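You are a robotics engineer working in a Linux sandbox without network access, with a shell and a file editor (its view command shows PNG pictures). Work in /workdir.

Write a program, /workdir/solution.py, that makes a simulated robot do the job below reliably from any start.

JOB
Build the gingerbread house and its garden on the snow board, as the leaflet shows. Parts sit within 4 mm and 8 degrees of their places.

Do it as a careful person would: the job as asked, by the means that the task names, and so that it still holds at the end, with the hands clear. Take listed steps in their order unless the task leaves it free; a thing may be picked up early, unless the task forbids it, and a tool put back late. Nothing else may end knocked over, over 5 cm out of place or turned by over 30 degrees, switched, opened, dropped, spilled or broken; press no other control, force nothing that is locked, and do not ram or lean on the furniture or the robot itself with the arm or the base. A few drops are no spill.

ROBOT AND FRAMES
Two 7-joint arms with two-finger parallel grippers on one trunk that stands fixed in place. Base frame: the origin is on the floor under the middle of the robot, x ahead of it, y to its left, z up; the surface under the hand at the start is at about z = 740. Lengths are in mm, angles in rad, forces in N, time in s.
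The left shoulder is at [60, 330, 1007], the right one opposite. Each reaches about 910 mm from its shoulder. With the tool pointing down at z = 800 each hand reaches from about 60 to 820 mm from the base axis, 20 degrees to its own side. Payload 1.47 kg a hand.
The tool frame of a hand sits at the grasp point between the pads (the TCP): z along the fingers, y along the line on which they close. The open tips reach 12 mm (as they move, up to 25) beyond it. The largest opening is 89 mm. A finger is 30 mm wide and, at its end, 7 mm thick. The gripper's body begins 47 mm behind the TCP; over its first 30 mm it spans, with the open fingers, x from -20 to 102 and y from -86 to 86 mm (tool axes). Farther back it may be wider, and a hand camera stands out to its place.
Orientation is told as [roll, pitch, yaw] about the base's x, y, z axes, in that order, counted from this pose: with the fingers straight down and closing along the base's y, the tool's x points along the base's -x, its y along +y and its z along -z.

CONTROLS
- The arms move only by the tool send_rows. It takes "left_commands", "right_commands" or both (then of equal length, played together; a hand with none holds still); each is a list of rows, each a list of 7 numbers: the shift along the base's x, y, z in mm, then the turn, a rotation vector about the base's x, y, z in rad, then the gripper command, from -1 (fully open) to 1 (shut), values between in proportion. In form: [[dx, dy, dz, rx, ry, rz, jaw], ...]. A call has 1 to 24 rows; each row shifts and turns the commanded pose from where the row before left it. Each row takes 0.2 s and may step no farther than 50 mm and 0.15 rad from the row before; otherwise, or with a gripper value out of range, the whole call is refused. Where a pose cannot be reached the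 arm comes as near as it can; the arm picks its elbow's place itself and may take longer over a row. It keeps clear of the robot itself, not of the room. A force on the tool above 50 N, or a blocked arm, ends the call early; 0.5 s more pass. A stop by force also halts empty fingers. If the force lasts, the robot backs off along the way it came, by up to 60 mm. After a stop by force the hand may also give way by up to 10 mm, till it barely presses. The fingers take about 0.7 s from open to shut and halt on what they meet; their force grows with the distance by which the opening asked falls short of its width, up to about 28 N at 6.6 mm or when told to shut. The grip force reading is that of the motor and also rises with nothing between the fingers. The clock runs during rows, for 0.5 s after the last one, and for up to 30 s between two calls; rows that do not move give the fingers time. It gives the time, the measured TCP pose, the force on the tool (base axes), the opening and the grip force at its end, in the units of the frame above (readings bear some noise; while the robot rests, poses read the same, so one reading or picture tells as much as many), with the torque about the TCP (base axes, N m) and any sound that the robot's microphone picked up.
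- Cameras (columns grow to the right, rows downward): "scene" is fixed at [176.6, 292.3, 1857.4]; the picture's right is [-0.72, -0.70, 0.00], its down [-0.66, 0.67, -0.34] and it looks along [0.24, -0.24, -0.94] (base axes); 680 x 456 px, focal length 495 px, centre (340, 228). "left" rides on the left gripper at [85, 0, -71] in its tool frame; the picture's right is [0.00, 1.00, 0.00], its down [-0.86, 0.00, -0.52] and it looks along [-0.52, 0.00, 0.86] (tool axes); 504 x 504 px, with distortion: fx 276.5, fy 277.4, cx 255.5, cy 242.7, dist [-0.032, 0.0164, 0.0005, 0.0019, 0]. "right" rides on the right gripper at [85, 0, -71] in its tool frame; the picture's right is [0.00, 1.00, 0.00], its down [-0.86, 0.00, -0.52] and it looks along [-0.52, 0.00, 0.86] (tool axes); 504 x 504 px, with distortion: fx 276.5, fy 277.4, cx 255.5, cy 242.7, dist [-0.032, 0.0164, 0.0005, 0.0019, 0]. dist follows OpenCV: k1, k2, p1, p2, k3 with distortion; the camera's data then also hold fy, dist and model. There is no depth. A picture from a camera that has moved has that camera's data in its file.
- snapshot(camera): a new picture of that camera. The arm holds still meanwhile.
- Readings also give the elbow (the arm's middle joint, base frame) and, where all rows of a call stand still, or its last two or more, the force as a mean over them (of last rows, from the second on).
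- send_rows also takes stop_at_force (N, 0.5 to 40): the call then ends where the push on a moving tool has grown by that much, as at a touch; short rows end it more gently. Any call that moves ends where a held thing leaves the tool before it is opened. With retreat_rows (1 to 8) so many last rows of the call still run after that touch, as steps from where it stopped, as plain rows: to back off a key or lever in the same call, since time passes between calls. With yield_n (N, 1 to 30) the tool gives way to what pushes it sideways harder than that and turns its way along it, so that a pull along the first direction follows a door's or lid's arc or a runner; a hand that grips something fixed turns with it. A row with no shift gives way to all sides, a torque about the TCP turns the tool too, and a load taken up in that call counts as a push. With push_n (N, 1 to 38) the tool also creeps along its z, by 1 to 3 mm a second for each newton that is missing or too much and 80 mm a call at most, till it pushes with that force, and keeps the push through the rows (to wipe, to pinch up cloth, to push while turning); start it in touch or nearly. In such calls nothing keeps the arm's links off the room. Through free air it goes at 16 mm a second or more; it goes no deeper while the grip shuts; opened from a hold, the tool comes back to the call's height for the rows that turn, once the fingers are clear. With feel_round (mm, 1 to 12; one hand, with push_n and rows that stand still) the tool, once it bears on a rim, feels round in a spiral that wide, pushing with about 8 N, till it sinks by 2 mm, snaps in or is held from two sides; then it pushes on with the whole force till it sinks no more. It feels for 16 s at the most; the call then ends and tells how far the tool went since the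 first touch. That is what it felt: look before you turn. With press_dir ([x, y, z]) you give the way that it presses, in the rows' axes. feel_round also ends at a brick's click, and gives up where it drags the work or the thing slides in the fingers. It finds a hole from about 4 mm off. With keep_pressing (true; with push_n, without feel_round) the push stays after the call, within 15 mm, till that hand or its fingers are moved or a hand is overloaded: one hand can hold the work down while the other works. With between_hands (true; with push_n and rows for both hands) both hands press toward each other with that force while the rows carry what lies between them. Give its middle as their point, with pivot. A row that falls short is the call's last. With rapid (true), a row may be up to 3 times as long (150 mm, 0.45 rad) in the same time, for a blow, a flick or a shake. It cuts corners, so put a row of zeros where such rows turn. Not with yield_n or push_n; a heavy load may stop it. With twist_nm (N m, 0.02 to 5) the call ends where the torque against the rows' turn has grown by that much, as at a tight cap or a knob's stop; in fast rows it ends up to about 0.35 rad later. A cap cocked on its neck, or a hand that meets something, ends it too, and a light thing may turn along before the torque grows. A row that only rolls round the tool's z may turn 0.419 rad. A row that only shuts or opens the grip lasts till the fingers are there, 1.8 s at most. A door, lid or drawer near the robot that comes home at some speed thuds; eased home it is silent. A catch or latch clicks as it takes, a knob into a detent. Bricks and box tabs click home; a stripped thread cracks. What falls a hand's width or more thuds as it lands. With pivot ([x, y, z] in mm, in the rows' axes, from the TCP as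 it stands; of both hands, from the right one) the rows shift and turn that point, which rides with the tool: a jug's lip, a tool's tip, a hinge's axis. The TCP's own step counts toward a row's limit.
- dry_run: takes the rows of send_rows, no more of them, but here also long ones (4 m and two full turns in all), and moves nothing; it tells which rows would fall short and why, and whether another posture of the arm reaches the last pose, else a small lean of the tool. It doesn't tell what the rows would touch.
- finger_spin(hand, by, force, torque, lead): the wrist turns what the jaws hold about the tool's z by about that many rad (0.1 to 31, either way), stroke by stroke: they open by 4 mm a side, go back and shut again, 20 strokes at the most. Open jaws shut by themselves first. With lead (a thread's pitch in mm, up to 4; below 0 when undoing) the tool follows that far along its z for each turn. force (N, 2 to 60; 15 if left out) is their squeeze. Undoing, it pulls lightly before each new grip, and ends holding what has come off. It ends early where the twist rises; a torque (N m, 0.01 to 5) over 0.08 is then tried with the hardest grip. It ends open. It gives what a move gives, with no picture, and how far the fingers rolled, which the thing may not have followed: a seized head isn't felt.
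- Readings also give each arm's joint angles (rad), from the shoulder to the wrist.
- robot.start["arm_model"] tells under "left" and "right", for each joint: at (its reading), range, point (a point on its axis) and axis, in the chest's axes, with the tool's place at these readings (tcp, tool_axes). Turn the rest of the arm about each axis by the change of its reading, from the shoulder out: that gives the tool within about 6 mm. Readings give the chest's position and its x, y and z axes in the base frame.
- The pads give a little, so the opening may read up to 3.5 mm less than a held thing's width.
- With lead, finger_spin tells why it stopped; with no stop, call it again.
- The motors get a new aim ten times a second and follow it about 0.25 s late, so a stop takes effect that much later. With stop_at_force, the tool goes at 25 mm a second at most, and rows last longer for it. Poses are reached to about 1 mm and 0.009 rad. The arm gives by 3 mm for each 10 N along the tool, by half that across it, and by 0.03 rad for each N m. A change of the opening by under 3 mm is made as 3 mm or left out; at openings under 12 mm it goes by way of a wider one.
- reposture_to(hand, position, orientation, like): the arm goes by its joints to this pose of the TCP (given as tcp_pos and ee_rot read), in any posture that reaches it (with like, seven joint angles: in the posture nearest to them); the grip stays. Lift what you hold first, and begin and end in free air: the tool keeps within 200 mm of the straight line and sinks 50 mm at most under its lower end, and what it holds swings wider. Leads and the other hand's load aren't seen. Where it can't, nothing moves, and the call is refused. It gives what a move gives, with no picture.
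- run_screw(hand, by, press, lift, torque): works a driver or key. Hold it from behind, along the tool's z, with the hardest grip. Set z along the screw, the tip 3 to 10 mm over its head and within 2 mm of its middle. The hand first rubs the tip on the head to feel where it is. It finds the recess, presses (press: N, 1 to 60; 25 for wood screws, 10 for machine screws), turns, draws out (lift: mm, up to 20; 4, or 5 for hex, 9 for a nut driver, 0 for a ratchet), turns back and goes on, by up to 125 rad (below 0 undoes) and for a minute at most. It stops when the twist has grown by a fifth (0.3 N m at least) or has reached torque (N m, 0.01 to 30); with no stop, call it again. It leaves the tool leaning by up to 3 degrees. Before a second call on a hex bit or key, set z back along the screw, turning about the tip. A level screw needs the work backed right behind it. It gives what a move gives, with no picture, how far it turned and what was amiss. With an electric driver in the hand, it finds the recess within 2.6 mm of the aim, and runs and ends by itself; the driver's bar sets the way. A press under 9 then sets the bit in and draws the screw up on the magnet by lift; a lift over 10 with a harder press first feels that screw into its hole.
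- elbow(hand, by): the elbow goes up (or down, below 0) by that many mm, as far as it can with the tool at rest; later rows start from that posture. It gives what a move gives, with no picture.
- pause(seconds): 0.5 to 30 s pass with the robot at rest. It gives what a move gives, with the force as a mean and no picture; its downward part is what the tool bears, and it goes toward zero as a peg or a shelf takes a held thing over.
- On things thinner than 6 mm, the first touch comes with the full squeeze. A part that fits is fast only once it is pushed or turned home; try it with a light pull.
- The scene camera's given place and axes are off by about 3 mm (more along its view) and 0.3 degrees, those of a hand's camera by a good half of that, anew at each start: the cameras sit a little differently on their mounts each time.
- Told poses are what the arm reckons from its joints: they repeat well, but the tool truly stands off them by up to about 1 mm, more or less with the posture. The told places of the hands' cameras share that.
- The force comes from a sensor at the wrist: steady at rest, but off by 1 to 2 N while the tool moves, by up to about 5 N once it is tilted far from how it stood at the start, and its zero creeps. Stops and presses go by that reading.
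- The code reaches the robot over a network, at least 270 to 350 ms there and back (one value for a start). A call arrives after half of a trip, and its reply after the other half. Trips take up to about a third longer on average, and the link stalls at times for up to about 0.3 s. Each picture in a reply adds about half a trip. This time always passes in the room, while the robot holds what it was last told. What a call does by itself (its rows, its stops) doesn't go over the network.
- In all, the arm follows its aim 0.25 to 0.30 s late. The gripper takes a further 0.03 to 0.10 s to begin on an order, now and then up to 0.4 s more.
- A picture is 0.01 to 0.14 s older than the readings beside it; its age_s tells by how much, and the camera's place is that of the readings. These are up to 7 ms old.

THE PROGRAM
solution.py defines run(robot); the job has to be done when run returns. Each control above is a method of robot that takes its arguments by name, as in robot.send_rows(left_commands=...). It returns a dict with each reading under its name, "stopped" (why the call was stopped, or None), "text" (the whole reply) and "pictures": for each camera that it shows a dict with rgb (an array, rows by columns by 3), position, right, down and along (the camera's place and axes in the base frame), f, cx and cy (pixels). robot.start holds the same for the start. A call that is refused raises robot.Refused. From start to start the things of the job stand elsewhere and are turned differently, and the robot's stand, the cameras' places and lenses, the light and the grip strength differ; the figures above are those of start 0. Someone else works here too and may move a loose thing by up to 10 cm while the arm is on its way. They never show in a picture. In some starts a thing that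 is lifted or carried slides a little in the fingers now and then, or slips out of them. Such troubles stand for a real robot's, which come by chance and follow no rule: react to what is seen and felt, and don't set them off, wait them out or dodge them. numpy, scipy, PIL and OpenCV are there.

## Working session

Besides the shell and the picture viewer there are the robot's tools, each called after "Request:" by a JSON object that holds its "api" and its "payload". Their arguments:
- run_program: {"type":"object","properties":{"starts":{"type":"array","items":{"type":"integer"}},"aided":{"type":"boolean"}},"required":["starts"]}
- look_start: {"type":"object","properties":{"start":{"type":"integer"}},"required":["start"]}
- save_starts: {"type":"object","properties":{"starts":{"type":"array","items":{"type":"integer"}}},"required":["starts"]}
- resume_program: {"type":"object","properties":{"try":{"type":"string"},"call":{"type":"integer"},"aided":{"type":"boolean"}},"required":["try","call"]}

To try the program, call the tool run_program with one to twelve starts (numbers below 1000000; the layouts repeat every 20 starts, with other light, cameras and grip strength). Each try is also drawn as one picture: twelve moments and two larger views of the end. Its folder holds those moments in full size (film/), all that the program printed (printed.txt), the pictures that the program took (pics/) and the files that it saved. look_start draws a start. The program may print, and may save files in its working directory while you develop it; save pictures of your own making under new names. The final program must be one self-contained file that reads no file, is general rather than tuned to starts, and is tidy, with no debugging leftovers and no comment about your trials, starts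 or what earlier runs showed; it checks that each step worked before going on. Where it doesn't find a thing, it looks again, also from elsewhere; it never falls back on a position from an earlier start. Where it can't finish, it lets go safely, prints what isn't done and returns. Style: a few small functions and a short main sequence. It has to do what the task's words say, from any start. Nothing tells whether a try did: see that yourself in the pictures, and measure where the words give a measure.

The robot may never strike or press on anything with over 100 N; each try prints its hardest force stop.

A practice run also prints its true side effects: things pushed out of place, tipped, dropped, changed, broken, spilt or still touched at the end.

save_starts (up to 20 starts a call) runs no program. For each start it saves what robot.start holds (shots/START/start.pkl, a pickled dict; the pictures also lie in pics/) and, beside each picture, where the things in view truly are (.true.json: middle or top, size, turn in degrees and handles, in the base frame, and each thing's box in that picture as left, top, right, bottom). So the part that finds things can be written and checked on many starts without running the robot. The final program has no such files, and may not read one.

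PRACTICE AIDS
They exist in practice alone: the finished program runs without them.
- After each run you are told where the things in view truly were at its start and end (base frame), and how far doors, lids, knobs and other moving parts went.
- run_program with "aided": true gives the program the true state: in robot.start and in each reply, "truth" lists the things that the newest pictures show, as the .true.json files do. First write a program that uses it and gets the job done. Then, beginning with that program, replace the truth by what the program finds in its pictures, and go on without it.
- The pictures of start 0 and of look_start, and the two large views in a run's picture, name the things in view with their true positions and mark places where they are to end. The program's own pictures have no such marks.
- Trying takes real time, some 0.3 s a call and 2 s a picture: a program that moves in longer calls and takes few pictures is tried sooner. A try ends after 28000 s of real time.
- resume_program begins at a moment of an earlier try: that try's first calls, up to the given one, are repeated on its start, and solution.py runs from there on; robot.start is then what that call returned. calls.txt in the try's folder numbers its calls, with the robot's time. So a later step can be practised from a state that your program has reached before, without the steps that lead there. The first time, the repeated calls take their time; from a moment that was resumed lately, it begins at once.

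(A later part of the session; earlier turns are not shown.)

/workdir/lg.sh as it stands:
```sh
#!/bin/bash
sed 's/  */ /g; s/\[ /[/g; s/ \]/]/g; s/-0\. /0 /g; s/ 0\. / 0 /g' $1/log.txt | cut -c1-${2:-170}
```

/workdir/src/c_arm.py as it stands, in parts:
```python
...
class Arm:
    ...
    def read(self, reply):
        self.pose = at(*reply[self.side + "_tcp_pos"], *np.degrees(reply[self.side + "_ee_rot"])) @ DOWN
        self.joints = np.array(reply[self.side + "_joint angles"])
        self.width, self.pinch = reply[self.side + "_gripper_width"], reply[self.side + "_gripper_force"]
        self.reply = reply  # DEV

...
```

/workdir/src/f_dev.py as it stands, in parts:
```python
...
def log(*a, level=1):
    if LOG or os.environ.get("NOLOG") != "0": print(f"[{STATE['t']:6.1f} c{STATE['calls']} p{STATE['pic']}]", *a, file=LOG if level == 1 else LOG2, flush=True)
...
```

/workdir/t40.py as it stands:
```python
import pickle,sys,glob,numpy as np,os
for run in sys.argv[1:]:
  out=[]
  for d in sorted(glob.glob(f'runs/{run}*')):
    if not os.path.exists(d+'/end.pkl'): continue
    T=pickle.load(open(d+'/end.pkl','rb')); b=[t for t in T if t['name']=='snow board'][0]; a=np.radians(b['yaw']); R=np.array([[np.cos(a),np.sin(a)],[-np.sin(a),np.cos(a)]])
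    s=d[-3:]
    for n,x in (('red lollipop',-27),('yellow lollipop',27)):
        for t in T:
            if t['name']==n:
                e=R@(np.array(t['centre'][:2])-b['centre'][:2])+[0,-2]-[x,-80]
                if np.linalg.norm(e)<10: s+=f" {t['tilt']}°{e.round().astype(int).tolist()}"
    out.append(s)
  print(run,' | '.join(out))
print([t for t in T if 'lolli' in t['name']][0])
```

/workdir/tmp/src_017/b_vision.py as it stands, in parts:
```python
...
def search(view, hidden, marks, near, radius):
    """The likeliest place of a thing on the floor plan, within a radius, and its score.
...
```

Request:
{"api": "run_program", "payload": {"starts": [244,245,246,247,248,249,250,251,252,253,254,255], "aided": true}}

```text
start 244: the program ran to its end; ended at 1209 s after 549 calls; force stops 0; side effects: none; picture: runs/030_start244/film.png
truly, at the start (base frame, mm): snow board middle [467.0, 92.0, 750.0], turned -84.0 degrees; gable wall middle [600.0, 401.0, 814.0], turned -107.0 degrees; gable wall middle [636.0, 390.0, 814.0], turned -107.0 degrees; chocolate door panel middle [569.0, -147.0, 777.0], turned -90.0 degrees; lower tree piece middle [529.0, -252.0, 774.0], turned -90.0 degrees; lower tree piece middle [569.0, -252.0, 774.0], turned -90.0 degrees; biscuit fence middle [609.0, -147.0, 769.0], turned -90.0 degrees; biscuit fence middle [649.0, -147.0, 769.0], turned -90.0 degrees; side wall middle [527.0, 423.0, 777.0], turned -107.0 degrees; roof panel middle [389.0, 431.0, 751.0], turned -118.0 degrees; upper tree piece middle [609.0, -252.0, 781.0], turned -90.0 degrees; side wall middle [564.0, 412.0, 777.0], turned -107.0 degrees; roof panel middle [387.0, -257.0, 751.0], turned -4.0 degrees; upper tree piece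 middle [649.0, -252.0, 781.0], turned -90.0 degrees; red lollipop middle [299.0, 137.0, 748.0], turned 3.0 degrees; yellow lollipop middle [312.0, -18.0, 748.0], turned -9.0 degrees
truly, at the end (base frame, mm): snow board middle [467.0, 92.0, 750.0], turned -84.0 degrees; gable wall middle [448.0, 90.0, 815.0], turned 96.0 degrees; gable wall middle [537.0, 99.0, 815.0], turned 96.0 degrees; chocolate door panel middle [435.0, 89.0, 778.0], turned -85.0 degrees; lower tree piece middle [436.0, 203.0, 775.0], turned -85.0 degrees; lower tree piece middle [459.0, -22.0, 775.0], turned 95.0 degrees; biscuit fence middle [379.0, 169.0, 770.0], turned 96.0 degrees; biscuit fence middle [396.0, -1.0, 770.0], turned 96.0 degrees; side wall middle [489.0, 137.0, 790.0], turned -174.0 degrees; roof panel middle [488.0, 138.0, 856.0], turned -174.0 degrees; upper tree piece middle [436.0, 204.0, 795.0], turned -175.0 degrees; side wall middle [497.0, 51.0, 790.0], turned -174.0 degrees; roof panel middle [498.0, 51.0, 856.0], turned 6.0 degrees; upper tree piece middle [458.0, -23.0, 795.0], turned -174.0 degrees; red lollipop middle [387.0, 111.0, 775.0], turned 130.0 degrees; yellow lollipop middle [392.0, 57.0, 775.0], turned 161.0 degrees

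start 245: the program ran to its end; ended at 1391 s after 656 calls; force stops 0; side effects: none; picture: runs/030_start245/film.png
truly, at the start (base frame, mm): snow board middle [483.0, 38.0, 750.0], turned -90.0 degrees; gable wall middle [620.0, 319.0, 814.0], turned -76.0 degrees; gable wall middle [657.0, 328.0, 814.0], turned -76.0 degrees; chocolate door panel middle [523.0, -221.0, 777.0], turned -66.0 degrees; lower tree piece middle [530.0, -333.0, 774.0], turned -66.0 degrees; lower tree piece middle [566.0, -316.0, 774.0], turned -66.0 degrees; biscuit fence middle [559.0, -204.0, 769.0], turned -66.0 degrees; biscuit fence middle [596.0, -187.0, 769.0], turned -66.0 degrees; side wall middle [546.0, 300.0, 777.0], turned -76.0 degrees; roof panel middle [334.0, 447.0, 751.0], turned -80.0 degrees; upper tree piece middle [603.0, -300.0, 781.0], turned -66.0 degrees; side wall middle [583.0, 309.0, 777.0], turned -76.0 degrees; roof panel middle [356.0, -323.0, 751.0], turned -10.0 degrees; upper tree piece middle [639.0, -283.0, 781.0], turned -66.0 degrees; red lollipop middle [337.0, -69.0, 748.0], turned -14.0 degrees; yellow lollipop middle [323.0, 197.0, 748.0], turned -41.0 degrees
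truly, at the end (base frame, mm): snow board middle [483.0, 38.0, 750.0], turned -90.0 degrees; gable wall middle [464.0, 38.0, 815.0], turned -90.0 degrees; gable wall middle [554.0, 39.0, 815.0], turned 90.0 degrees; lower tree piece middle [463.0, 152.0, 775.0], turned 90.0 degrees; lower tree piece middle [464.0, -75.0, 775.0], turned -90.0 degrees; biscuit fence middle [402.0, 123.0, 770.0], turned 90.0 degrees; biscuit fence middle [404.0, -48.0, 770.0], turned 91.0 degrees; roof panel middle [508.0, 82.0, 856.0], turned -180.0 degrees; upper tree piece middle [463.0, 151.0, 795.0], turned 0.0 degrees; roof panel middle [509.0, -5.0, 856.0], turned 0.0 degrees; upper tree piece middle [463.0, -75.0, 795.0], turned 0.0 degrees; red lollipop middle [405.0, 65.0, 775.0], turned 94.0 degrees; yellow lollipop middle [405.0, 10.0, 776.0], turned 48.0 degrees; candy stick middle [510.0, 39.0, 891.0], turned 90.0 degrees
ed in row 14 (left hand): the held thing left the tool; the commanded pose is now the measured one

start 246: the program ran to its end; ended at 1229 s after 576 calls; force stops 0; side effects: none; picture: runs/030_start246/film.png
truly, at the start (base frame, mm): snow board middle [510.0, -63.0, 750.0], turned 82.0 degrees; gable wall middle [628.0, 214.0, 814.0], turned -85.0 degrees; gable wall middle [666.0, 217.0, 814.0], turned -85.0 degrees; chocolate door panel middle [565.0, -326.0, 777.0], turned -80.0 degrees; lower tree piece middle [544.0, -437.0, 774.0], turned -80.0 degrees; lower tree piece middle [583.0, -430.0, 774.0], turned -80.0 degrees; biscuit fence middle [604.0, -319.0, 769.0], turned -80.0 degrees; biscuit fence middle [643.0, -312.0, 769.0], turned -80.0 degrees; side wall middle [552.0, 208.0, 777.0], turned -85.0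 degrees; roof panel middle [430.0, 187.0, 751.0], turned -166.0 degrees; upper tree piece middle [623.0, -423.0, 781.0], turned -80.0 degrees; side wall middle [590.0, 211.0, 777.0], turned -85.0 degrees; roof panel middle [406.0, -315.0, 751.0], turned -89.0 degrees; upper tree piece middle [662.0, -415.0, 781.0], turned -80.0 degrees; red lollipop middle [399.0, -455.0, 748.0], turned 44.0 degrees; yellow lollipop middle [646.0, -491.0, 755.0], turned -5.0 degrees
truly, at the end (base frame, mm): snow board middle [510.0, -63.0, 750.0], turned 82.0 degrees; gable wall middle [530.0, -66.0, 815.0], turned -98.0 degrees; gable wall middle [441.0, -54.0, 815.0], turned -98.0 degrees; lower tree piece middle [514.0, -178.0, 775.0], turned -98.0 degrees; lower tree piece middle [544.0, 47.0, 775.0], turned 82.0 degrees; biscuit fence middle [578.0, -159.0, 770.0], turned -98.0 degrees; biscuit fence middle [600.0, 11.0, 770.0], turned -97.0 degrees; side wall middle [480.0, -103.0, 790.0], turned -8.0 degrees; roof panel middle [492.0, -17.0, 856.0], turned 172.0 degrees; upper tree piece middle [515.0, -177.0, 795.0], turned -8.0 degrees; roof panel middle [479.0, -103.0, 856.0], turned -8.0 degrees; upper tree piece middle [545.0, 47.0, 795.0], turned -8.0 degrees; red lollipop middle [584.0, -101.0, 775.0], turned 176.0 degrees; yellow lollipop middle [591.0, -47.0, 775.0], turned -138.0 degrees; candy stick middle [485.0, -60.0, 891.0], turned 82.0 degrees

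start 247: the program ran to its end; ended at 1257 s after 578 calls; force stops 0; side effects: none; picture: runs/030_start247/film.png
truly, at the start (base frame, mm): snow board middle [431.0, 6.0, 750.0], turned -89.0 degrees; gable wall middle [562.0, 299.0, 814.0], turned -75.0 degrees; gable wall middle [599.0, 308.0, 814.0], turned -75.0 degrees; chocolate door panel middle [430.0, -228.0, 777.0], turned -90.0 degrees; lower tree piece middle [390.0, -332.0, 774.0], turned -90.0 degrees; lower tree piece middle [430.0, -333.0, 774.0], turned -90.0 degrees; biscuit fence middle [470.0, -228.0, 769.0], turned -90.0 degrees; biscuit fence middle [510.0, -228.0, 769.0], turned -90.0 degrees; side wall middle [489.0, 280.0, 777.0], turned -75.0 degrees; roof panel middle [344.0, 319.0, 751.0], turned -150.0 degrees; upper tree piece middle [470.0, -333.0, 781.0], turned -90.0 degrees; side wall middle [525.0, 289.0, 777.0], turned -75.0 degrees; roof panel middle [299.0, -252.0, 751.0], turned -93.0 degrees; upper tree piece middle [510.0, -333.0, 781.0], turned -90.0 degrees; red lollipop middle [280.0, -128.0, 748.0], turned -137.0 degrees; yellow lollipop middle [573.0, -463.0, 748.0], turned 105.0 degrees
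truly, at the end (base frame, mm): snow board middle [431.0, 6.0, 750.0], turned -89.0 degrees; gable wall middle [412.0, 5.0, 815.0], turned -89.0 degrees; gable wall middle [502.0, 7.0, 815.0], turned -89.0 degrees; chocolate door panel middle [399.0, 4.0, 778.0], turned 91.0 degrees; lower tree piece middle [409.0, 118.0, 775.0], turned -89.0 degrees; lower tree piece middle [414.0, -108.0, 775.0], turned 91.0 degrees; biscuit fence middle [350.0, 88.0, 770.0], turned 91.0 degrees; biscuit fence middle [353.0, -82.0, 770.0], turned 91.0 degrees; side wall middle [457.0, 49.0, 790.0], turned 1.0 degrees; roof panel middle [455.0, 49.0, 856.0], turned -179.0 degrees; upper tree piece middle [410.0, 119.0, 795.0], turned -179.0 degrees; side wall middle [459.0, -37.0, 790.0], turned 1.0 degrees; roof panel middle [459.0, -38.0, 856.0], turned 1.0 degrees; upper tree piece middle [415.0, -108.0, 795.0], turned -178.0 degrees; red lollipop middle [353.0, 31.0, 775.0], turned 110.0 degrees; yellow lollipop middle [353.0, -22.0, 776.0], turned 50.0 degrees

start 248: the program ran to its end; ended at 1404 s after 631 calls; force stops 0; side effects: none; picture: runs/030_start248/film.png
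truly, at the start (base frame, mm): snow board middle [449.0, 100.0, 750.0], turned 98.0 degrees; gable wall middle [562.0, 395.0, 814.0], turned -111.0 degrees; gable wall middle [598.0, 381.0, 814.0], turned -111.0 degrees; chocolate door panel middle [560.0, -162.0, 777.0], turned -82.0 degrees; lower tree piece middle [536.0, -271.0, 774.0], turned -82.0 degrees; lower tree piece middle [575.0, -266.0, 774.0], turned -82.0 degrees; biscuit fence middle [600.0, -156.0, 769.0], turned -82.0 degrees; biscuit fence middle [639.0, -150.0, 769.0], turned -82.0 degrees; side wall middle [491.0, 422.0, 777.0], turned -111.0 degrees; roof panel middle [347.0, 479.0, 751.0], turned 120.0 degrees; upper tree piece middle [615.0, -260.0, 781.0], turned -82.0 degrees; side wall middle [527.0, 408.0, 777.0], turned -111.0 degrees; roof panel middle [407.0, -177.0, 751.0], turned -98.0 degrees; upper tree piece middle [655.0, -254.0, 781.0], turned -82.0 degrees; red lollipop middle [357.0, -312.0, 748.0], turned 12.0 degrees; yellow lollipop middle [279.0, -153.0, 748.0], turned 9.0 degrees
truly, at the end (base frame, mm): snow board middle [449.0, 100.0, 750.0], turned 98.0 degrees; gable wall middle [469.0, 103.0, 815.0], turned 98.0 degrees; gable wall middle [380.0, 91.0, 815.0], turned 98.0 degrees; chocolate door panel middle [482.0, 105.0, 778.0], turned 98.0 degrees; lower tree piece middle [483.0, -9.0, 775.0], turned -82.0 degrees; lower tree piece middle [454.0, 215.0, 775.0], turned -82.0 degrees; biscuit fence middle [540.0, 26.0, 770.0], turned -83.0 degrees; biscuit fence middle [517.0, 195.0, 770.0], turned 98.0 degrees; side wall middle [431.0, 54.0, 790.0], turned -172.0 degrees; roof panel middle [419.0, 141.0, 856.0], turned -172.0 degrees; upper tree piece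 middle [482.0, -8.0, 795.0], turned 8.0 degrees; side wall middle [419.0, 140.0, 790.0], turned -172.0 degrees; roof panel middle [432.0, 54.0, 856.0], turned 8.0 degrees; upper tree piece middle [454.0, 216.0, 795.0], turned -172.0 degrees; red lollipop middle [530.0, 84.0, 775.0], turned -64.0 degrees; yellow lollipop middle [523.0, 137.0, 775.0], turned 98.0 degrees
d in row 16 (right hand): the held thing left the tool; the commanded pose is now the measured one

start 249: the program ran to its end; ended at 1261 s after 570 calls; force stops 0; side effects: none; picture: runs/030_start249/film.png
truly, at the start (base frame, mm): snow board middle [525.0, -2.0, 750.0], turned -73.0 degrees; gable wall middle [710.0, 296.0, 814.0], turned -71.0 degrees; gable wall middle [745.0, 308.0, 814.0], turned -71.0 degrees; chocolate door panel middle [620.0, -240.0, 777.0], turned -90.0 degrees; lower tree piece middle [580.0, -345.0, 774.0], turned -90.0 degrees; lower tree piece middle [620.0, -345.0, 774.0], turned -90.0 degrees; biscuit fence middle [660.0, -240.0, 769.0], turned -90.0 degrees; biscuit fence middle [700.0, -240.0, 769.0], turned -90.0 degrees; side wall middle [638.0, 271.0, 777.0], turned -71.0 degrees; roof panel middle [477.0, 329.0, 751.0], turned 162.0 degrees; upper tree piece middle [660.0, -345.0, 781.0], turned -90.0 degrees; side wall middle [674.0, 283.0, 777.0], turned -71.0 degrees; roof panel middle [454.0, -305.0, 751.0], turned 142.0 degrees; upper tree piece middle [700.0, -345.0, 781.0], turned -90.0 degrees; red lollipop middle [635.0, -452.0, 748.0], turned 67.0 degrees; yellow lollipop middle [746.0, -105.0, 748.0], turned 134.0 degrees
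truly, at the end (base frame, mm): snow board middle [526.0, -2.0, 750.0], turned -73.0 degrees; gable wall middle [507.0, -8.0, 815.0], turned -73.0 degrees; gable wall middle [593.0, 18.0, 815.0], turned -73.0 degrees; lower tree piece middle [473.0, 100.0, 775.0], turned 107.0 degrees; biscuit fence middle [424.0, 56.0, 770.0], turned 107.0 degrees; biscuit fence middle [474.0, -108.0, 770.0], turned 107.0 degrees; roof panel middle [537.0, 46.0, 856.0], turned -163.0 degrees; upper tree piece middle [472.0, 101.0, 795.0], turned 17.0 degrees; roof panel middle [564.0, -37.0, 856.0], turned 17.0 degrees; upper tree piece middle [540.0, -116.0, 795.0], turned -163.0 degrees; red lollipop middle [443.0, 1.0, 775.0], turned 141.0 degrees; yellow lollipop middle [459.0, -51.0, 775.0], turned 66.0 degrees; candy stick middle [549.0, 4.0, 891.0], turned -73.0 degrees

start 250: the program ran to its end; ended at 1420 s after 633 calls; force stops 0; side effects: none; picture: runs/030_start250/film.png
truly, at the start (base frame, mm): snow board middle [453.0, 2.0, 750.0], turned -84.0 degrees; gable wall middle [613.0, 273.0, 814.0], turned -84.0 degrees; gable wall middle [650.0, 277.0, 814.0], turned -84.0 degrees; chocolate door panel middle [561.0, -280.0, 777.0], turned -104.0 degrees; lower tree piece middle [498.0, -372.0, 774.0], turned -104.0 degrees; lower tree piece middle [537.0, -382.0, 774.0], turned -104.0 degrees; biscuit fence middle [600.0, -289.0, 769.0], turned -104.0 degrees; biscuit fence middle [639.0, -298.0, 769.0], turned -104.0 degrees; side wall middle [537.0, 265.0, 777.0], turned -84.0 degrees; roof panel middle [420.0, 392.0, 751.0], turned 7.0 degrees; upper tree piece middle [576.0, -391.0, 781.0], turned -104.0 degrees; side wall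 middle [575.0, 269.0, 777.0], turned -84.0 degrees; roof panel middle [362.0, -346.0, 751.0], turned -105.0 degrees; upper tree piece middle [614.0, -401.0, 781.0], turned -104.0 degrees; red lollipop middle [287.0, -192.0, 748.0], turned -63.0 degrees; yellow lollipop middle [292.0, 46.0, 748.0], turned 171.0 degrees
truly, at the end (base frame, mm): snow board middle [453.0, 2.0, 750.0], turned -84.0 degrees; gable wall middle [433.0, -1.0, 815.0], turned -84.0 degrees; gable wall middle [523.0, 9.0, 815.0], turned 96.0 degrees; chocolate door panel middle [420.0, -3.0, 778.0], turned 96.0 degrees; lower tree piece middle [421.0, 113.0, 775.0], turned -84.0 degrees; lower tree piece middle [445.0, -114.0, 775.0], turned 96.0 degrees; biscuit fence middle [364.0, 78.0, 770.0], turned 96.0 degrees; biscuit fence middle [382.0, -92.0, 770.0], turned 96.0 degrees; side wall middle [473.0, 47.0, 790.0], turned 6.0 degrees; roof panel middle [473.0, 47.0, 856.0], turned -174.0 degrees; upper tree piece middle [422.0, 114.0, 795.0], turned -175.0 degrees; side wall middle [483.0, -39.0, 790.0], turned 6.0 degrees; roof panel middle [483.0, -39.0, 856.0], turned 6.0 degrees; upper tree piece middle [446.0, -114.0, 795.0], turned -174.0 degrees; red lollipop middle [372.0, 21.0, 775.0], turned 129.0 degrees; yellow lollipop middle [377.0, -33.0, 775.0], turned 70.0 degrees
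ed in row 6 (right hand): the held thing left the tool; the commanded pose is now the measured one

start 251: the program ran to its end; ended at 1181 s after 545 calls; force stops 0; side effects: none; picture: runs/030_start251/film.png
truly, at the start (base frame, mm): snow board middle [377.0, 68.0, 750.0], turned 179.0 degrees; gable wall middle [615.0, 310.0, 814.0], turned -102.0 degrees; gable wall middle [653.0, 302.0, 814.0], turned -102.0 degrees; chocolate door panel middle [456.0, -204.0, 777.0], turned -90.0 degrees; lower tree piece middle [416.0, -309.0, 774.0], turned -90.0 degrees; lower tree piece middle [456.0, -309.0, 774.0], turned -90.0 degrees; biscuit fence middle [496.0, -204.0, 769.0], turned -90.0 degrees; biscuit fence middle [536.0, -205.0, 769.0], turned -90.0 degrees; side wall middle [541.0, 326.0, 777.0], turned -102.0 degrees; roof panel middle [406.0, 300.0, 751.0], turned 77.0 degrees; upper tree piece middle [496.0, -309.0, 781.0], turned -90.0 degrees; side wall middle [578.0, 318.0, 777.0], turned -102.0 degrees; roof panel middle [322.0, -140.0, 751.0], turned -89.0 degrees; upper tree piece middle [536.0, -310.0, 781.0], turned -90.0 degrees; red lollipop middle [512.0, -89.0, 748.0], turned -41.0 degrees; yellow lollipop middle [630.0, -232.0, 748.0], turned -33.0 degrees
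truly, at the end (base frame, mm): snow board middle [377.0, 68.0, 750.0], turned 179.0 degrees; gable wall middle [377.0, 87.0, 815.0], turned 179.0 degrees; gable wall middle [376.0, -3.0, 815.0], turned 179.0 degrees; chocolate door panel middle [377.0, 101.0, 778.0], turned 179.0 degrees; lower tree piece middle [491.0, 86.0, 775.0], turned 179.0 degrees; lower tree piece middle [264.0, 91.0, 775.0], turned -1.0 degrees; biscuit fence middle [464.0, 146.0, 770.0], turned -1.0 degrees; biscuit fence middle [293.0, 150.0, 770.0], turned -1.0 degrees; side wall middle [420.0, 41.0, 790.0], turned 89.0 degrees; roof panel middle [333.0, 43.0, 856.0], turned -91.0 degrees; upper tree piece middle [491.0, 86.0, 795.0], turned -91.0 degrees; side wall middle [334.0, 43.0, 790.0], turned 89.0 degrees; roof panel middle [420.0, 42.0, 856.0], turned 89.0 degrees; upper tree piece middle [265.0, 91.0, 795.0], turned -91.0 degrees; red lollipop middle [406.0, 145.0, 775.0], turned -88.0 degrees; yellow lollipop middle [352.0, 147.0, 775.0], turned 61.0 degrees

start 252: the program ran to its end; ended at 1444 s after 663 calls; force stops 0; side effects: none; picture: runs/030_start252/film.png
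truly, at the start (base frame, mm): snow board middle [424.0, 61.0, 750.0], turned -93.0 degrees; gable wall middle [532.0, 317.0, 814.0], turned -96.0 degrees; gable wall middle [570.0, 313.0, 814.0], turned -96.0 degrees; chocolate door panel middle [472.0, -179.0, 777.0], turned -84.0 degrees; lower tree piece middle [444.0, -288.0, 774.0], turned -84.0 degrees; lower tree piece middle [483.0, -283.0, 774.0], turned -84.0 degrees; biscuit fence middle [512.0, -175.0, 769.0], turned -84.0 degrees; biscuit fence middle [552.0, -170.0, 769.0], turned -84.0 degrees; side wall middle [456.0, 324.0, 777.0], turned -96.0 degrees; roof panel middle [324.0, 414.0, 751.0], turned 151.0 degrees; upper tree piece middle [523.0, -279.0, 781.0], turned -84.0 degrees; side wall middle [494.0, 321.0, 777.0], turned -96.0 degrees; roof panel middle [321.0, -304.0, 751.0], turned 92.0 degrees; upper tree piece middle [563.0, -275.0, 781.0], turned -84.0 degrees; red lollipop middle [403.0, -413.0, 748.0], turned -68.0 degrees; yellow lollipop middle [344.0, -127.0, 748.0], turned -92.0 degrees
truly, at the end (base frame, mm): snow board middle [424.0, 61.0, 750.0], turned -93.0 degrees; gable wall middle [404.0, 61.0, 815.0], turned 87.0 degrees; gable wall middle [494.0, 57.0, 815.0], turned 87.0 degrees; chocolate door panel middle [391.0, 61.0, 778.0], turned 87.0 degrees; lower tree piece middle [409.0, 175.0, 775.0], turned -92.0 degrees; lower tree piece middle [399.0, -51.0, 775.0], turned 88.0 degrees; biscuit fence middle [348.0, 149.0, 770.0], turned 87.0 degrees; biscuit fence middle [340.0, -21.0, 770.0], turned 87.0 degrees; side wall middle [452.0, 102.0, 790.0], turned 177.0 degrees; roof panel middle [452.0, 103.0, 856.0], turned 177.0 degrees; upper tree piece middle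 [409.0, 176.0, 795.0], turned 176.0 degrees; side wall middle [448.0, 17.0, 790.0], turned 177.0 degrees; roof panel middle [446.0, 16.0, 856.0], turned -3.0 degrees; upper tree piece middle [398.0, -51.0, 795.0], turned 178.0 degrees; red lollipop middle [348.0, 89.0, 776.0], turned 90.0 degrees; yellow lollipop middle [344.0, 37.0, 776.0], turned 76.0 degrees
ed in row 17 (left hand): the held thing left the tool; the commanded pose is now the measured one

start 253: the program ran to its end; ended at 1255 s after 562 calls; force stops 0; side effects: none; picture: runs/030_start253/film.png
truly, at the start (base frame, mm): snow board middle [471.0, 8.0, 750.0], turned -88.0 degrees; gable wall middle [555.0, 284.0, 814.0], turned -75.0 degrees; gable wall middle [592.0, 294.0, 814.0], turned -75.0 degrees; chocolate door panel middle [512.0, -250.0, 777.0], turned -89.0 degrees; lower tree piece middle [475.0, -356.0, 774.0], turned -89.0 degrees; lower tree piece middle [515.0, -355.0, 774.0], turned -89.0 degrees; biscuit fence middle [552.0, -249.0, 769.0], turned -89.0 degrees; biscuit fence middle [592.0, -248.0, 769.0], turned -89.0 degrees; side wall middle [482.0, 264.0, 777.0], turned -75.0 degrees; roof panel middle [353.0, 300.0, 751.0], turned -91.0 degrees; upper tree piece middle [555.0, -354.0, 781.0], turned -89.0 degrees; side wall middle [519.0, 274.0, 777.0], turned -75.0 degrees; roof panel middle [351.0, -330.0, 751.0], turned -112.0 degrees; upper tree piece middle [595.0, -353.0, 781.0], turned -89.0 degrees; red lollipop middle [299.0, -158.0, 748.0], turned -179.0 degrees; yellow lollipop middle [325.0, -14.0, 748.0], turned 17.0 degrees
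truly, at the end (base frame, mm): snow board middle [471.0, 8.0, 750.0], turned -88.0 degrees; gable wall middle [452.0, 7.0, 815.0], turned -88.0 degrees; gable wall middle [542.0, 11.0, 815.0], turned -88.0 degrees; chocolate door panel middle [439.0, 6.0, 778.0], turned 92.0 degrees; lower tree piece middle [448.0, 121.0, 775.0], turned 92.0 degrees; lower tree piece middle [456.0, -106.0, 775.0], turned -88.0 degrees; biscuit fence middle [389.0, 91.0, 770.0], turned 92.0 degrees; biscuit fence middle [394.0, -80.0, 770.0], turned 92.0 degrees; side wall middle [496.0, 51.0, 790.0], turned 2.0 degrees; roof panel middle [495.0, 52.0, 856.0], turned -178.0 degrees; upper tree piece middle [448.0, 122.0, 795.0], turned 1.0 degrees; side wall middle [498.0, -34.0, 790.0], turned 2.0 degrees; roof panel middle [499.0, -35.0, 856.0], turned 2.0 degrees; upper tree piece middle [457.0, -105.0, 795.0], turned 2.0 degrees; red lollipop middle [392.0, 31.0, 776.0], turned 110.0 degrees; yellow lollipop middle [394.0, -21.0, 775.0], turned 50.0 degrees

start 254: the program ran to its end; ended at 1433 s after 670 calls; force stops 0; side effects: none; picture: runs/030_start254/film.png
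truly, at the start (base frame, mm): snow board middle [516.0, 88.0, 750.0], turned -87.0 degrees; gable wall middle [648.0, 376.0, 814.0], turned -104.0 degrees; gable wall middle [685.0, 367.0, 814.0], turned -104.0 degrees; chocolate door panel middle [519.0, -156.0, 777.0], turned -85.0 degrees; lower tree piece middle [488.0, -264.0, 774.0], turned -85.0 degrees; lower tree piece middle [528.0, -261.0, 774.0], turned -85.0 degrees; biscuit fence middle [559.0, -153.0, 769.0], turned -85.0 degrees; biscuit fence middle [599.0, -150.0, 769.0], turned -85.0 degrees; side wall middle [574.0, 394.0, 777.0], turned -104.0 degrees; roof panel middle [432.0, 348.0, 751.0], turned -163.0 degrees; upper tree piece middle [567.0, -258.0, 781.0], turned -85.0 degrees; side wall middle [611.0, 385.0, 777.0], turned -104.0 degrees; roof panel middle [371.0, -215.0, 751.0], turned -104.0 degrees; upper tree piece middle [607.0, -254.0, 781.0], turned -85.0 degrees; red lollipop middle [695.0, -185.0, 748.0], turned 85.0 degrees; yellow lollipop middle [670.0, -57.0, 748.0], turned 153.0 degrees
truly, at the end (base frame, mm): snow board middle [516.0, 88.0, 750.0], turned -87.0 degrees; gable wall middle [496.0, 86.0, 815.0], turned 93.0 degrees; gable wall middle [586.0, 91.0, 815.0], turned 93.0 degrees; chocolate door panel middle [483.0, 86.0, 778.0], turned -87.0 degrees; lower tree piece middle [491.0, 200.0, 775.0], turned -87.0 degrees; lower tree piece middle [501.0, -26.0, 775.0], turned 93.0 degrees; biscuit fence middle [432.0, 169.0, 770.0], turned 93.0 degrees; biscuit fence middle [440.0, -2.0, 770.0], turned 93.0 degrees; roof panel middle [538.0, 132.0, 856.0], turned -177.0 degrees; upper tree piece middle [491.0, 201.0, 795.0], turned -178.0 degrees; roof panel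 middle [545.0, 45.0, 856.0], turned 3.0 degrees; upper tree piece middle [502.0, -26.0, 795.0], turned -177.0 degrees; red lollipop middle [438.0, 109.0, 776.0], turned 97.0 degrees; yellow lollipop middle [440.0, 57.0, 775.0], turned 52.0 degrees; candy stick middle [542.0, 89.0, 891.0], turned -87.0 degrees
Trouble with the yellow lollipop: no grip reaches both its place and its goal

start 255: the program ran to its end; ended at 1333 s after 591 calls; force stops 0; side effects: none; picture: runs/030_start255/film.png
truly, at the start (base frame, mm): snow board middle [479.0, 57.0, 750.0], turned -93.0 degrees; gable wall middle [582.0, 363.0, 814.0], turned -73.0 degrees; gable wall middle [619.0, 374.0, 814.0], turned -73.0 degrees; chocolate door panel middle [571.0, -212.0, 777.0], turned -92.0 degrees; lower tree piece middle [528.0, -315.0, 774.0], turned -92.0 degrees; lower tree piece middle [568.0, -317.0, 774.0], turned -92.0 degrees; biscuit fence middle [611.0, -213.0, 769.0], turned -92.0 degrees; biscuit fence middle [651.0, -214.0, 769.0], turned -92.0 degrees; side wall middle [509.0, 341.0, 777.0], turned -73.0 degrees; roof panel middle [367.0, 419.0, 751.0], turned 23.0 degrees; upper tree piece middle [608.0, -318.0, 781.0], turned -92.0 degrees; side wall middle [546.0, 352.0, 777.0], turned -73.0 degrees; roof panel middle [370.0, -276.0, 751.0], turned -17.0 degrees; upper tree piece middle [648.0, -319.0, 781.0], turned -92.0 degrees; red lollipop middle [309.0, 3.0, 748.0], turned 83.0 degrees; yellow lollipop middle [311.0, -72.0, 748.0], turned -106.0 degrees
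truly, at the end (base frame, mm): snow board middle [479.0, 57.0, 750.0], turned -93.0 degrees; gable wall middle [460.0, 58.0, 816.0], turned -93.0 degrees; gable wall middle [549.0, 54.0, 815.0], turned -93.0 degrees; chocolate door panel middle [446.0, 58.0, 778.0], turned 87.0 degrees; lower tree piece middle [464.0, 172.0, 775.0], turned -93.0 degrees; lower tree piece middle [454.0, -55.0, 775.0], turned 88.0 degrees; biscuit fence middle [403.0, 147.0, 770.0], turned 87.0 degrees; biscuit fence middle [395.0, -24.0, 770.0], turned 87.0 degrees; side wall middle [506.0, 99.0, 791.0], turned -3.0 degrees; roof panel middle [506.0, 100.0, 856.0], turned 177.0 degrees; upper tree piece middle [465.0, 173.0, 795.0], turned 177.0 degrees; side wall middle [502.0, 14.0, 791.0], turned -3.0 degrees; roof panel middle [503.0, 13.0, 856.0], turned -3.0 degrees; upper tree piece middle [455.0, -55.0, 795.0], turned 178.0 degrees; red lollipop middle [404.0, 86.0, 776.0], turned 91.0 degrees; yellow lollipop middle [400.0, 34.0, 775.0], turned 45.0 degrees
Trouble with the red lollipop: no grip reaches both its place and its goal
```

```bash
cd /workdir && export OMP_NUM_THREADS=1 && python3 ev.py 030 | cut -c1-200; for r in runs/030_start*; do echo "$r $(grep -c FAIL $r/log.txt)"; grep -E "FAIL|NO GRIP|shove |GIVE" $r/log.txt | grep -v "FAIL transfer" | cut -c1-170; done
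```

```text
030_start244 OK  1208.6 s fails 0 thuds 0 | 
030_start245 OK  1390.0 s fails 4 thuds 1 | 
030_start246 OK  1228.3 s fails 0 thuds 0 | 
030_start247 OK  1256.5 s fails 0 thuds 0 | 
030_start248 OK  1403.0 s fails 2 thuds 1 | 
030_start249 OK  1260.8 s fails 0 thuds 0 | 
030_start250 OK  1419.7 s fails 4 thuds 0 | 
030_start251 OK  1180.1 s fails 0 thuds 0 | 
030_start252 OK  1443.0 s fails 2 thuds 1 | red lol-27 [3, 1, 0] tilt 6
030_start253 OK  1253.9 s fails 0 thuds 0 | 
030_start254 OK  1432.0 s fails 1 thuds 0 | red lol-27 [2, 1, 0] tilt 6
030_start255 OK  1332.0 s fails 1 thuds 0 | red lol-27 [2, 2, 0] tilt 6
runs/030_start244 0
runs/030_start245 4
[  78.2 c29 p3]    FAIL stopped in row 5 (left hand): the held thing left the tool; the commanded pose is now the measured one true: [  -6.8    3.3 -169.5] yaw 0 tilt 0/0
[ 563.5 c267 p31]    FAIL stopped in row 14 (left hand): the held thing left the tool; the commanded pose is now the measured one true: [-143.2 -209.8 -205.9] yaw 45 tilt
runs/030_start246 0
runs/030_start247 0
runs/030_start248 2
[1275.4 c574 p66]    FAIL stopped in row 16 (right hand): the held thing left the tool; the commanded pose is now the measured one true: [  73.3  308.6 -133.8] yaw 87 til
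runs/030_start249 0
runs/030_start250 4
[  77.1 c27 p3]    FAIL stopped in row 4 (left hand): the held thing left the tool; the commanded pose is now the measured one true: [  -1.2    0.5 -165.5] yaw -0 tilt 0/
[ 494.7 c219 p27]    FAIL stopped in row 6 (right hand): the held thing left the tool; the commanded pose is now the measured one true: [  1.1  -1.  -15.7] yaw 0 tilt 0/0
runs/030_start251 0
runs/030_start252 2
[  91.1 c31 p3]    FAIL stopped in row 17 (left hand): the held thing left the tool; the commanded pose is now the measured one true: [ 257.4  -25.8 -106.1] yaw -3 tilt 0
runs/030_start253 0
runs/030_start254 1
[1221.3 c582 p63]    NO GRIP None
[1221.3 c582 p63]    FAIL no grip reaches both its place and its goal true: [ 6.6 -7.5  4.2] yaw -67 tilt 78/106
runs/030_start255 1
[1182.8 c535 p66]    NO GRIP None
[1182.8 c535 p66]    FAIL no grip reaches both its place and its goal true: [13.   1.3 15. ] yaw -24 tilt 5/81
```

```bash
cd /workdir && export OMP_NUM_THREADS=1 && ./lg.sh runs/030_start255 170 | awk -F'[][ ]+' '$2>=1085 && $2<=1240' | cut -c1-170 | head -40; echo; ./lg.sh runs/030_start254 170 | awk -F'[][ ]+' '$2>=1215 && $2<=1330' | head -14;  python3 t40.py 030 | cut -c1-200 | tail -26
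```

```text
[1087.1 c489 p60] fit red lollipop d [-0.1 0.1 -0.4 0.1 0 -0.] share 0.87 n 188 true: [-0.3 -0.1 0.7] yaw 88 tilt 78/78
[1096.5 c494 p60] grip 0.8 width 21.1 force 10.2
[1099.1 c496 p60] grip 1.5 width 21.1 force 13.3
[1112.2 c502 p61] fit snow board d [0 -0.3 -0.4 -0.1 0 0.] share 1.00 n 457 
[1112.2 c502 p61] hand red lollipop pinch 13.5 width 21.1 true: [0.7 -0.8 0.4] yaw 79 tilt 1/0
[1127.0 c506 p61] touch (0, np.float64(11.0)) at [0.9 10.2 -0.] F [-0.8 -0.5 0.4]
[1128.3 c508 p62] fit snow board d [0 -0.5 0 0. 0 -0.2] share 0.93 n 292 
[1128.3 c508 p62] gauge [1.2 9.8 0.1] true: [1.4 -1.2 0.3] yaw 79 tilt 1/1
[1128.3 c508 p62] foot [1.6 -0.8 0.] 0.56
[1128.3 c508 p62] less hole [1.2 -0.2 -0.]
[1135.6 c510 p62] touch [0. 0.] at [0.3 0 -4.2] F [-0.7 -0.6 -0.3]
[1137.8 c511 p62] push [0.4 0.2 -0.3 0.2 -0.3 0.4] F [-0.2 -0.7 0.9]
[1143.9 c516 p63] fit snow board d [0.1 0.3 -0.3 0 0 0.2] share 0.99 n 373 
[1143.9 c516 p63] fit red lollipop d [0.2 0.2 0.4 0.5 0 -0.] share 0.23 n 104 true: [1.7 -3.6 1.3] yaw 79 tilt 5/1
[1143.9 c516 p63] == red lollipop
[1182.8 c535 p66] fit snow board d [-0.5 -1. 0 -0.2 0.1 0.2] share 0.92 n 722 
[1182.8 c535 p66] found red lollipop None [405.3 86.1 789.1 0 81.2 114.9] 0.25 true: [13. 1.3 15.] yaw -24 tilt 5/81
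[1182.8 c535 p66] NO GRIP None
[1182.8 c535 p66] FAIL no grip reaches both its place and its goal true: [13. 1.3 15.] yaw -24 tilt 5/81
[1182.8 c535 p66] == red lollipop
[1234.8 c552 p69] fit snow board d [0. 1.8 -0.1 0 0.1 -0.1] share 0.87 n 809 
[1234.8 c552 p69] found red lollipop snow board [403.7 87.1 791.2 -0.9 0.1 -92.6] 0.20 true: [1.1 0.6 1.4] yaw 4 tilt 5/1
[1234.8 c552 p69] == yellow lollipop
[1234.8 c552 p69] plan yellow lollipop: right cost 2.93 grip 0 goal [27. -80. 32. 0 0. 60.]

[1215.6 c577 p62] push [0.1 0.3 0 -0.3 -0.2 -0.1] F [-0.5 0.6 -0.1]
[1221.3 c582 p63] fit snow board d [-0.3 0.1 -0.2 -0.1 0 0.2] share 0.93 n 380 
[1221.3 c582 p63] fit red lollipop d [0 0.5 -0.1 1.3 0 0.1] share 0.36 n 107 true: [1.4 -4.2 1.4] yaw 79 tilt 6/1
[1221.3 c582 p63] == yellow lollipop
[1221.3 c582 p63] NO GRIP None
[1221.3 c582 p63] FAIL no grip reaches both its place and its goal true: [6.6 -7.5 4.2] yaw -67 tilt 78/106
[1241.9 c584 p63] == yellow lollipop
[1265.1 c599 p66] found yellow lollipop None [676.9 -41.2 750.7 0 78. 65.4] 0.79 true: [-0.9 -0.3 -0.9] yaw 88 tilt 78/78
[1265.1 c599 p66] plan yellow lollipop: right cost 1.74 grip 11 goal [640. -400. 751. 0 78. -90.]
[1301.6 c605 p67] fit yellow lollipop d [-0.1 0.2 -0.2 0.1 0 -0.] share 0.70 n 159 true: [-0.8 -0.5 -0.7] yaw 88 tilt 78/78
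[1310.6 c610 p67] grip 0.8 width 21.5 force 6.7
[1313.1 c612 p67] grip 1.5 width 21.5 force 8.3
[1315.5 c614 p67] grip 2.2 width 21.2 force 9.7
[1318.2 c616 p67] grip 3.0 width 21.2 force 10.9
030 244 0°[0, 0] 0°[0, 0] | 245 0°[0, 0] 0°[1, 0] | 246 0°[0, -1] 0°[0, 0] | 247 0°[1, 0] 3°[0, 0] | 248 0°[0, 0] 0°[-1, 0] | 249 0°[0, 0] 0°[0, 0] | 250 0°[0, -1] 0°[0, -1] | 251 0°[-1, 1] 0°[-1, -1]
{'name': 'red lollipop', 'centre': [404.0, 86.0, 776.0], 'size': [23.0, 23.0, 55.0], 'yaw': 91.0, 'tilt': 6, 'foot_top_z': [746.0, 805.0]}
```

```bash
cd /workdir && export OMP_NUM_THREADS=1 && cat > t48.py <<'E'
# lollipop: state at the last push, and tilt at the check after release
import glob,re,sys
for d in sorted(g for a in sys.argv[1:] for g in glob.glob(f'runs/{a}_start*')):
    L=open(d+'/log.txt').read().split('\n'); cur=None
    for i,l in enumerate(L):
        if 'plan ' in l: cur=l.split('plan ')[1] if 'lollipop' in l else None; push=None; n=0
        if cur and 'hand ' in l and 'pinch' in l: pin=re.search(r'pinch (\S+)',l)[1]
        if cur and 'gauge' in l: g=l.split('true:')[1]
        if cur and 'touch' in l: n+=1
        if cur and ' push ' in l: push=l.split('push ')[1]
        if cur and push and re.search(r'fit \w+ lollipop',l):
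            m=re.search(r'share (\S+).*true: (.*?\]).*tilt (\d+)',l)
            if m: print(d[5:8],d[-3:],cur.split()[0][0],cur.split()[2][0],'g'+cur.split()[6],'yaw',cur.split()[-1].strip(']') or cur.split()[-2],'pin',pin,'n',n,'gt',g.split('tilt')[1],re.sub(r'\s+',' ',push),'->',m[1],re.sub(r'\s+',' ',m[2]),'TILT' if int(m[3])>2 else 't',m[3])
            cur=None
E
python3 t48.py 025 026 030 > tmp/l.txt; wc -l tmp/l.txt; grep TILT tmp/l.txt; echo; grep -v TILT tmp/l.txt | grep ^030
```

```text
69 tmp/l.txt
025 172 r r g1 yaw 105. pin 13.0 n 2 gt  2/0 [ 0.5 0.4 0.1 -0. -0. 0. ] F [ 0.5 0.6 -0.2] -> 0.39 [0.2 0.3 1.4] TILT 4
025 173 y l g1 yaw 165. pin 12.9 n 7 gt  1/0 [ 0.8 -0.4 -0.1 -0.1 -0. -0. ] F [-1. -0.2 -0.3] -> 0.63 [-0.2 0.1 1.4] TILT 5
025 174 y r g0 yaw 60. pin 12.7 n 2 gt  0/0 [ 0.2 0.3 -0.1 -0.1 -0.2 -0. ] F [-0.6 -1.1 -0.8] -> 0.51 [-0.7 0.7 2.9] TILT 6
025 175 y r g0 yaw 60. pin 13.6 n 7 gt  2/0 [ 0.6 -0.2 0.3 -0.2 -0.1 -0.1] F [ 0.3 -0.3 -0.2] -> 0.39 [-2.5 0.5 1.8] TILT 5
025 177 y r g0 yaw 45. pin 12.9 n 2 gt  0/0 [ 0.2 -0.5 -0. 0.2 0. 0.1] F [-1.9 -1.2 0.8] -> 0.78 [ 2. -0.1 -1.3] TILT 5
025 178 y r g0 yaw 60. pin 12.5 n 2 gt  1/1 [-0.1 0.6 -0. 0.1 -0.3 0.1] F [ 1. -1. -0.1] -> 0.58 [0.8 0.2 0.7] TILT 3
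025 179 y r g1 yaw 60. pin 13.1 n 4 gt  3/0 [ 0.5 -0.1 0.2 -0.1 -0.2 0.1] F [ 0.7 0.1 -0.4] -> 0.41 [-1.5 -0.2 1.5] TILT 6
025 180 y r g0 yaw 60. pin 12.8 n 2 gt  2/0 [ 0.2 0.1 -0.2 -0.1 0.2 -0.3] F [ 0.1 -0.3 -0.6] -> 0.44 [-0.7 -0.1 0.6] TILT 5
025 181 y r g1 yaw 60. pin 13.9 n 2 gt  7/0 [ 0.3 -0.2 -0.1 0.3 -0.3 -0.2] F [-0.7 0.6 0.7] -> 0.62 [ 3.2 -0.4 -1.8] TILT 6
025 182 r l g1 yaw 135. pin 13.1 n 2 gt  2/0 [-0.1 -0.3 -0. -0.1 -0.1 -0.2] F [ 0.9 -0.1 -0.6] -> 0.56 [-1.8 -0.5 2.4] TILT 5
025 182 y l g1 yaw 90. pin 12.8 n 2 gt  1/0 [ 0.1 0.1 -0. -0. 0. 0.1] F [ 0.6 -0.2 -0.4] -> 0.46 [-0.6 -0.6 1.4] TILT 5
026 184 r l g1 yaw 135. pin 12.4 n 2 gt  0/0 [-0.4 -0.1 0.1 -0.1 0.1 -0.3] F [0.2 0.9 1.3] -> 0.68 [ 2.4 -0.9 0.3] TILT 5
026 186 r r g0 yaw 90. pin 11.4 n 2 gt  0/0 [ 0.3 -0.3 -0.1 0.1 -0. -0.1] F [-1.1 0.1 0.4] -> 0.42 [-0.8 -0. 1.5] TILT 5
026 186 y r g0 yaw 60. pin 11.0 n 3 gt  0/0 [-0.2 -0. 0.2 0.2 -0.3 0.1] F [-0.6 0.3 0.6] -> 0.46 [ 2.4 -0.2 -1.4] TILT 4
026 188 y r g0 yaw 45. pin 10.8 n 2 gt  1/0 [-0.2 0.1 -0. -0.1 0.3 0.3] F [-0.1 0.5 0.6] -> 0.32 [1.5 2.8 0.5] TILT 5
026 190 y l g1 yaw 75. pin 13.1 n 3 gt  6/0 [-0.1 -0.1 1.1 -0.2 0.2 -0.2] F [ 0.6 -0.1 -1.1] -> 0.55 [ 2.9 0.5 -2. ] TILT 5
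026 191 r l g1 yaw 15. pin 11.9 n 2 gt  6/1 [ 0.3 -0. -0.1 -0. -0.1 0. ] F [-0.2 0.4 0.1] -> 0.57 [-2. -0.3 2.1] TILT 5
026 196 r r g0 yaw 105. pin 12.9 n 2 gt  1/0 [-0.1 0.3 -0. 0. -0. -0.3] F [ 0.1 -0.2 0.2] -> 0.32 [ 0.3 -2.7 0.3] TILT 5
030 247 y r g0 yaw 60. pin 13.2 n 9 gt  0/0 [ 2. 0.2 -0.3 -0.1 0.1 0.2] F [-2.4 -1.7 0.3] -> 0.45 [-0.8 0.1 1.1] TILT 3
030 252 r r g1 yaw 105. pin 12.9 n 2 gt  0/0 [ 0.5 0.4 -0.1 0.1 -0.1 -0.4] F [ 1. -0.5 0.3] -> 0.32 [ 2.4 -2.5 3. ] TILT 6
030 253 r l g0 yaw 120. pin 12.8 n 2 gt  0/0 [ 0.5 -0.3 -0.4 0. 0.1 -0.2] F [-0.5 0.1 0.1] -> 0.53 [-0.2 0.5 1.8] TILT 4
030 254 r r g0 yaw 105. pin 12.0 n 3 gt  1/0 [ 0.1 0.3 0. -0.3 -0.2 -0.1] F [-0.5 0.6 -0.1] -> 0.36 [ 1.4 -4.2 1.4] TILT 6
030 255 r r g0 yaw 105. pin 13.5 n 2 gt  1/1 [ 0.4 0.2 -0.3 0.2 -0.3 0.4] F [-0.2 -0.7 0.9] -> 0.23 [ 1.7 -3.6 1.3] TILT 5

030 244 r l g1 yaw 135. pin 14.4 n 2 gt  1/0 [ 0.4 -0.3 0.3 -0.3 0.1 0.1] F [-0.2 -0.5 -1.2] -> 0.63 [-0. -0.8 0.4] t 0
030 244 y l g1 yaw 165. pin 12.7 n 3 gt  1/1 [ 0.2 -0.3 -0.3 0.3 0.1 0.3] F [-0.4 -0.2 -0.9] -> 0.71 [-1.6 -0.3 0.6] t 0
030 245 r r g0 yaw 105. pin 13.6 n 2 gt  0/0 [ 0.5 0.4 -0. 0. 0. 0.1] F [1.3 0.5 0.1] -> 0.44 [0.8 0.1 0.2] t 0
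030 245 y r g0 yaw 60. pin 11.2 n 7 gt  1/1 [ 0.4 -0.7 0.7 -0.1 0. -0. ] F [0.9 0.5 0.6] -> 0.47 [ 0.8 -0.5 1.6] t 0
030 246 r r g1 yaw 15. pin 13.7 n 3 gt  1/0 [ 0.1 -0.3 -0.1 -0.1 -0.1 -0. ] F [1. 0. 0.2] -> 0.65 [-0.4 -0.4 1.5] t 0
030 246 y r g0 yaw 60. pin 10.7 n 2 gt  0/0 [ 0.1 -0.3 -0.3 -0.2 -0.1 0.3] F [ 0.3 -0.2 -0.2] -> 0.42 [0.6 1.6 0.1] t 0
030 247 r l g0 yaw 120. pin 13.2 n 2 gt  1/0 [-0.1 -0.6 0. 0. -0.2 -0. ] F [ 0.8 0.9 -0.7] -> 0.44 [-0.3 0.1 0.7] t 0
030 248 r l g0 yaw 120. pin 12.9 n 2 gt  0/0 [-0.1 0.4 -0.2 0.1 0.1 -0.1] F [0. 0.6 1.2] -> 0.53 [ 1.4 0.1 -1.6] t 0
030 248 y r g1 yaw 45. pin 13.2 n 2 gt  1/0 [ 0.3 -0.1 -0.3 0.1 0.1 0.1] F [ 0.2 -0.3 1.2] -> 0.74 [ 1.3 -0. -0.6] t 0
030 249 r r g0 yaw 135. pin 13.0 n 2 gt  1/0 [ 1.1 0. 0.1 0.2 -0.2 0.3] F [0. 0.9 0.9] -> 0.61 [1.3 0.3 0.1] t 0
030 249 y r g0 yaw 60. pin 12.3 n 2 gt  0/0 [0.5 0.3 0.1 0.2 0. 0.4] F [-0.6 0.1 1. ] -> 0.49 [ 1.5 0.5 -0. ] t 0
030 250 r l g1 yaw 135. pin 12.9 n 3 gt  1/0 [ 1. -0. 0.5 -0.2 -0.1 -0. ] F [ 0.6 -0.2 0.5] -> 0.66 [ 0.1 -0.3 0.7] t 0
030 250 y l g1 yaw 75. pin 13.2 n 3 gt  0/0 [ 0.8 -0.8 -0. -0. -0.4 -0.1] F [ 1.3 -0.3 0.4] -> 0.48 [-0.3 -0.5 -0. ] t 0
030 251 r l g1 yaw 15. pin 13.1 n 2 gt  1/0 [-0.1 -0.1 -0.2 0.1 -0.1 0. ] F [-0.5 -0.3 0.6] -> 0.60 [-0.8 0.5 0.2] t 0
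030 251 y r g1 yaw 165. pin 13.9 n 2 gt  1/0 [ 0.2 0.7 -0.1 -0.1 -0.3 -0.5] F [ 0.3 -0.3 1.1] -> 0.47 [ 1. -0.6 0.8] t 0
030 252 y l g0 yaw 90. pin 12.7 n 2 gt  0/0 [ 0.7 -0.5 0.1 0.1 -0.1 0.2] F [ 1.6 0.7 -0.4] -> 0.36 [ 0.2 -1.6 1.2] t 0
030 253 y r g0 yaw 60. pin 13.3 n 2 gt  1/1 [-0.3 0.6 -0.1 -0. -0.1 -0.2] F [0.9 0.5 1. ] -> 0.48 [ 0.8 0.4 -0.6] t 0
030 254 y r g0 yaw 60. pin 12.7 n 2 gt  1/0 [ 0.2 0.5 -0.2 -0.2 -0.3 0. ] F [-0.5 0.1 -0.5] -> 0.43 [ 2.5 -0.6 -0.6] t 0
030 255 y r g0 yaw 60. pin 13.3 n 2 gt  1/0 [ 0.2 0.5 -0.4 0.1 -0.4 -0.2] F [-0.5 0.3 0.3] -> 0.46 [ 0.6 -0.7 -0.2] t 0
```

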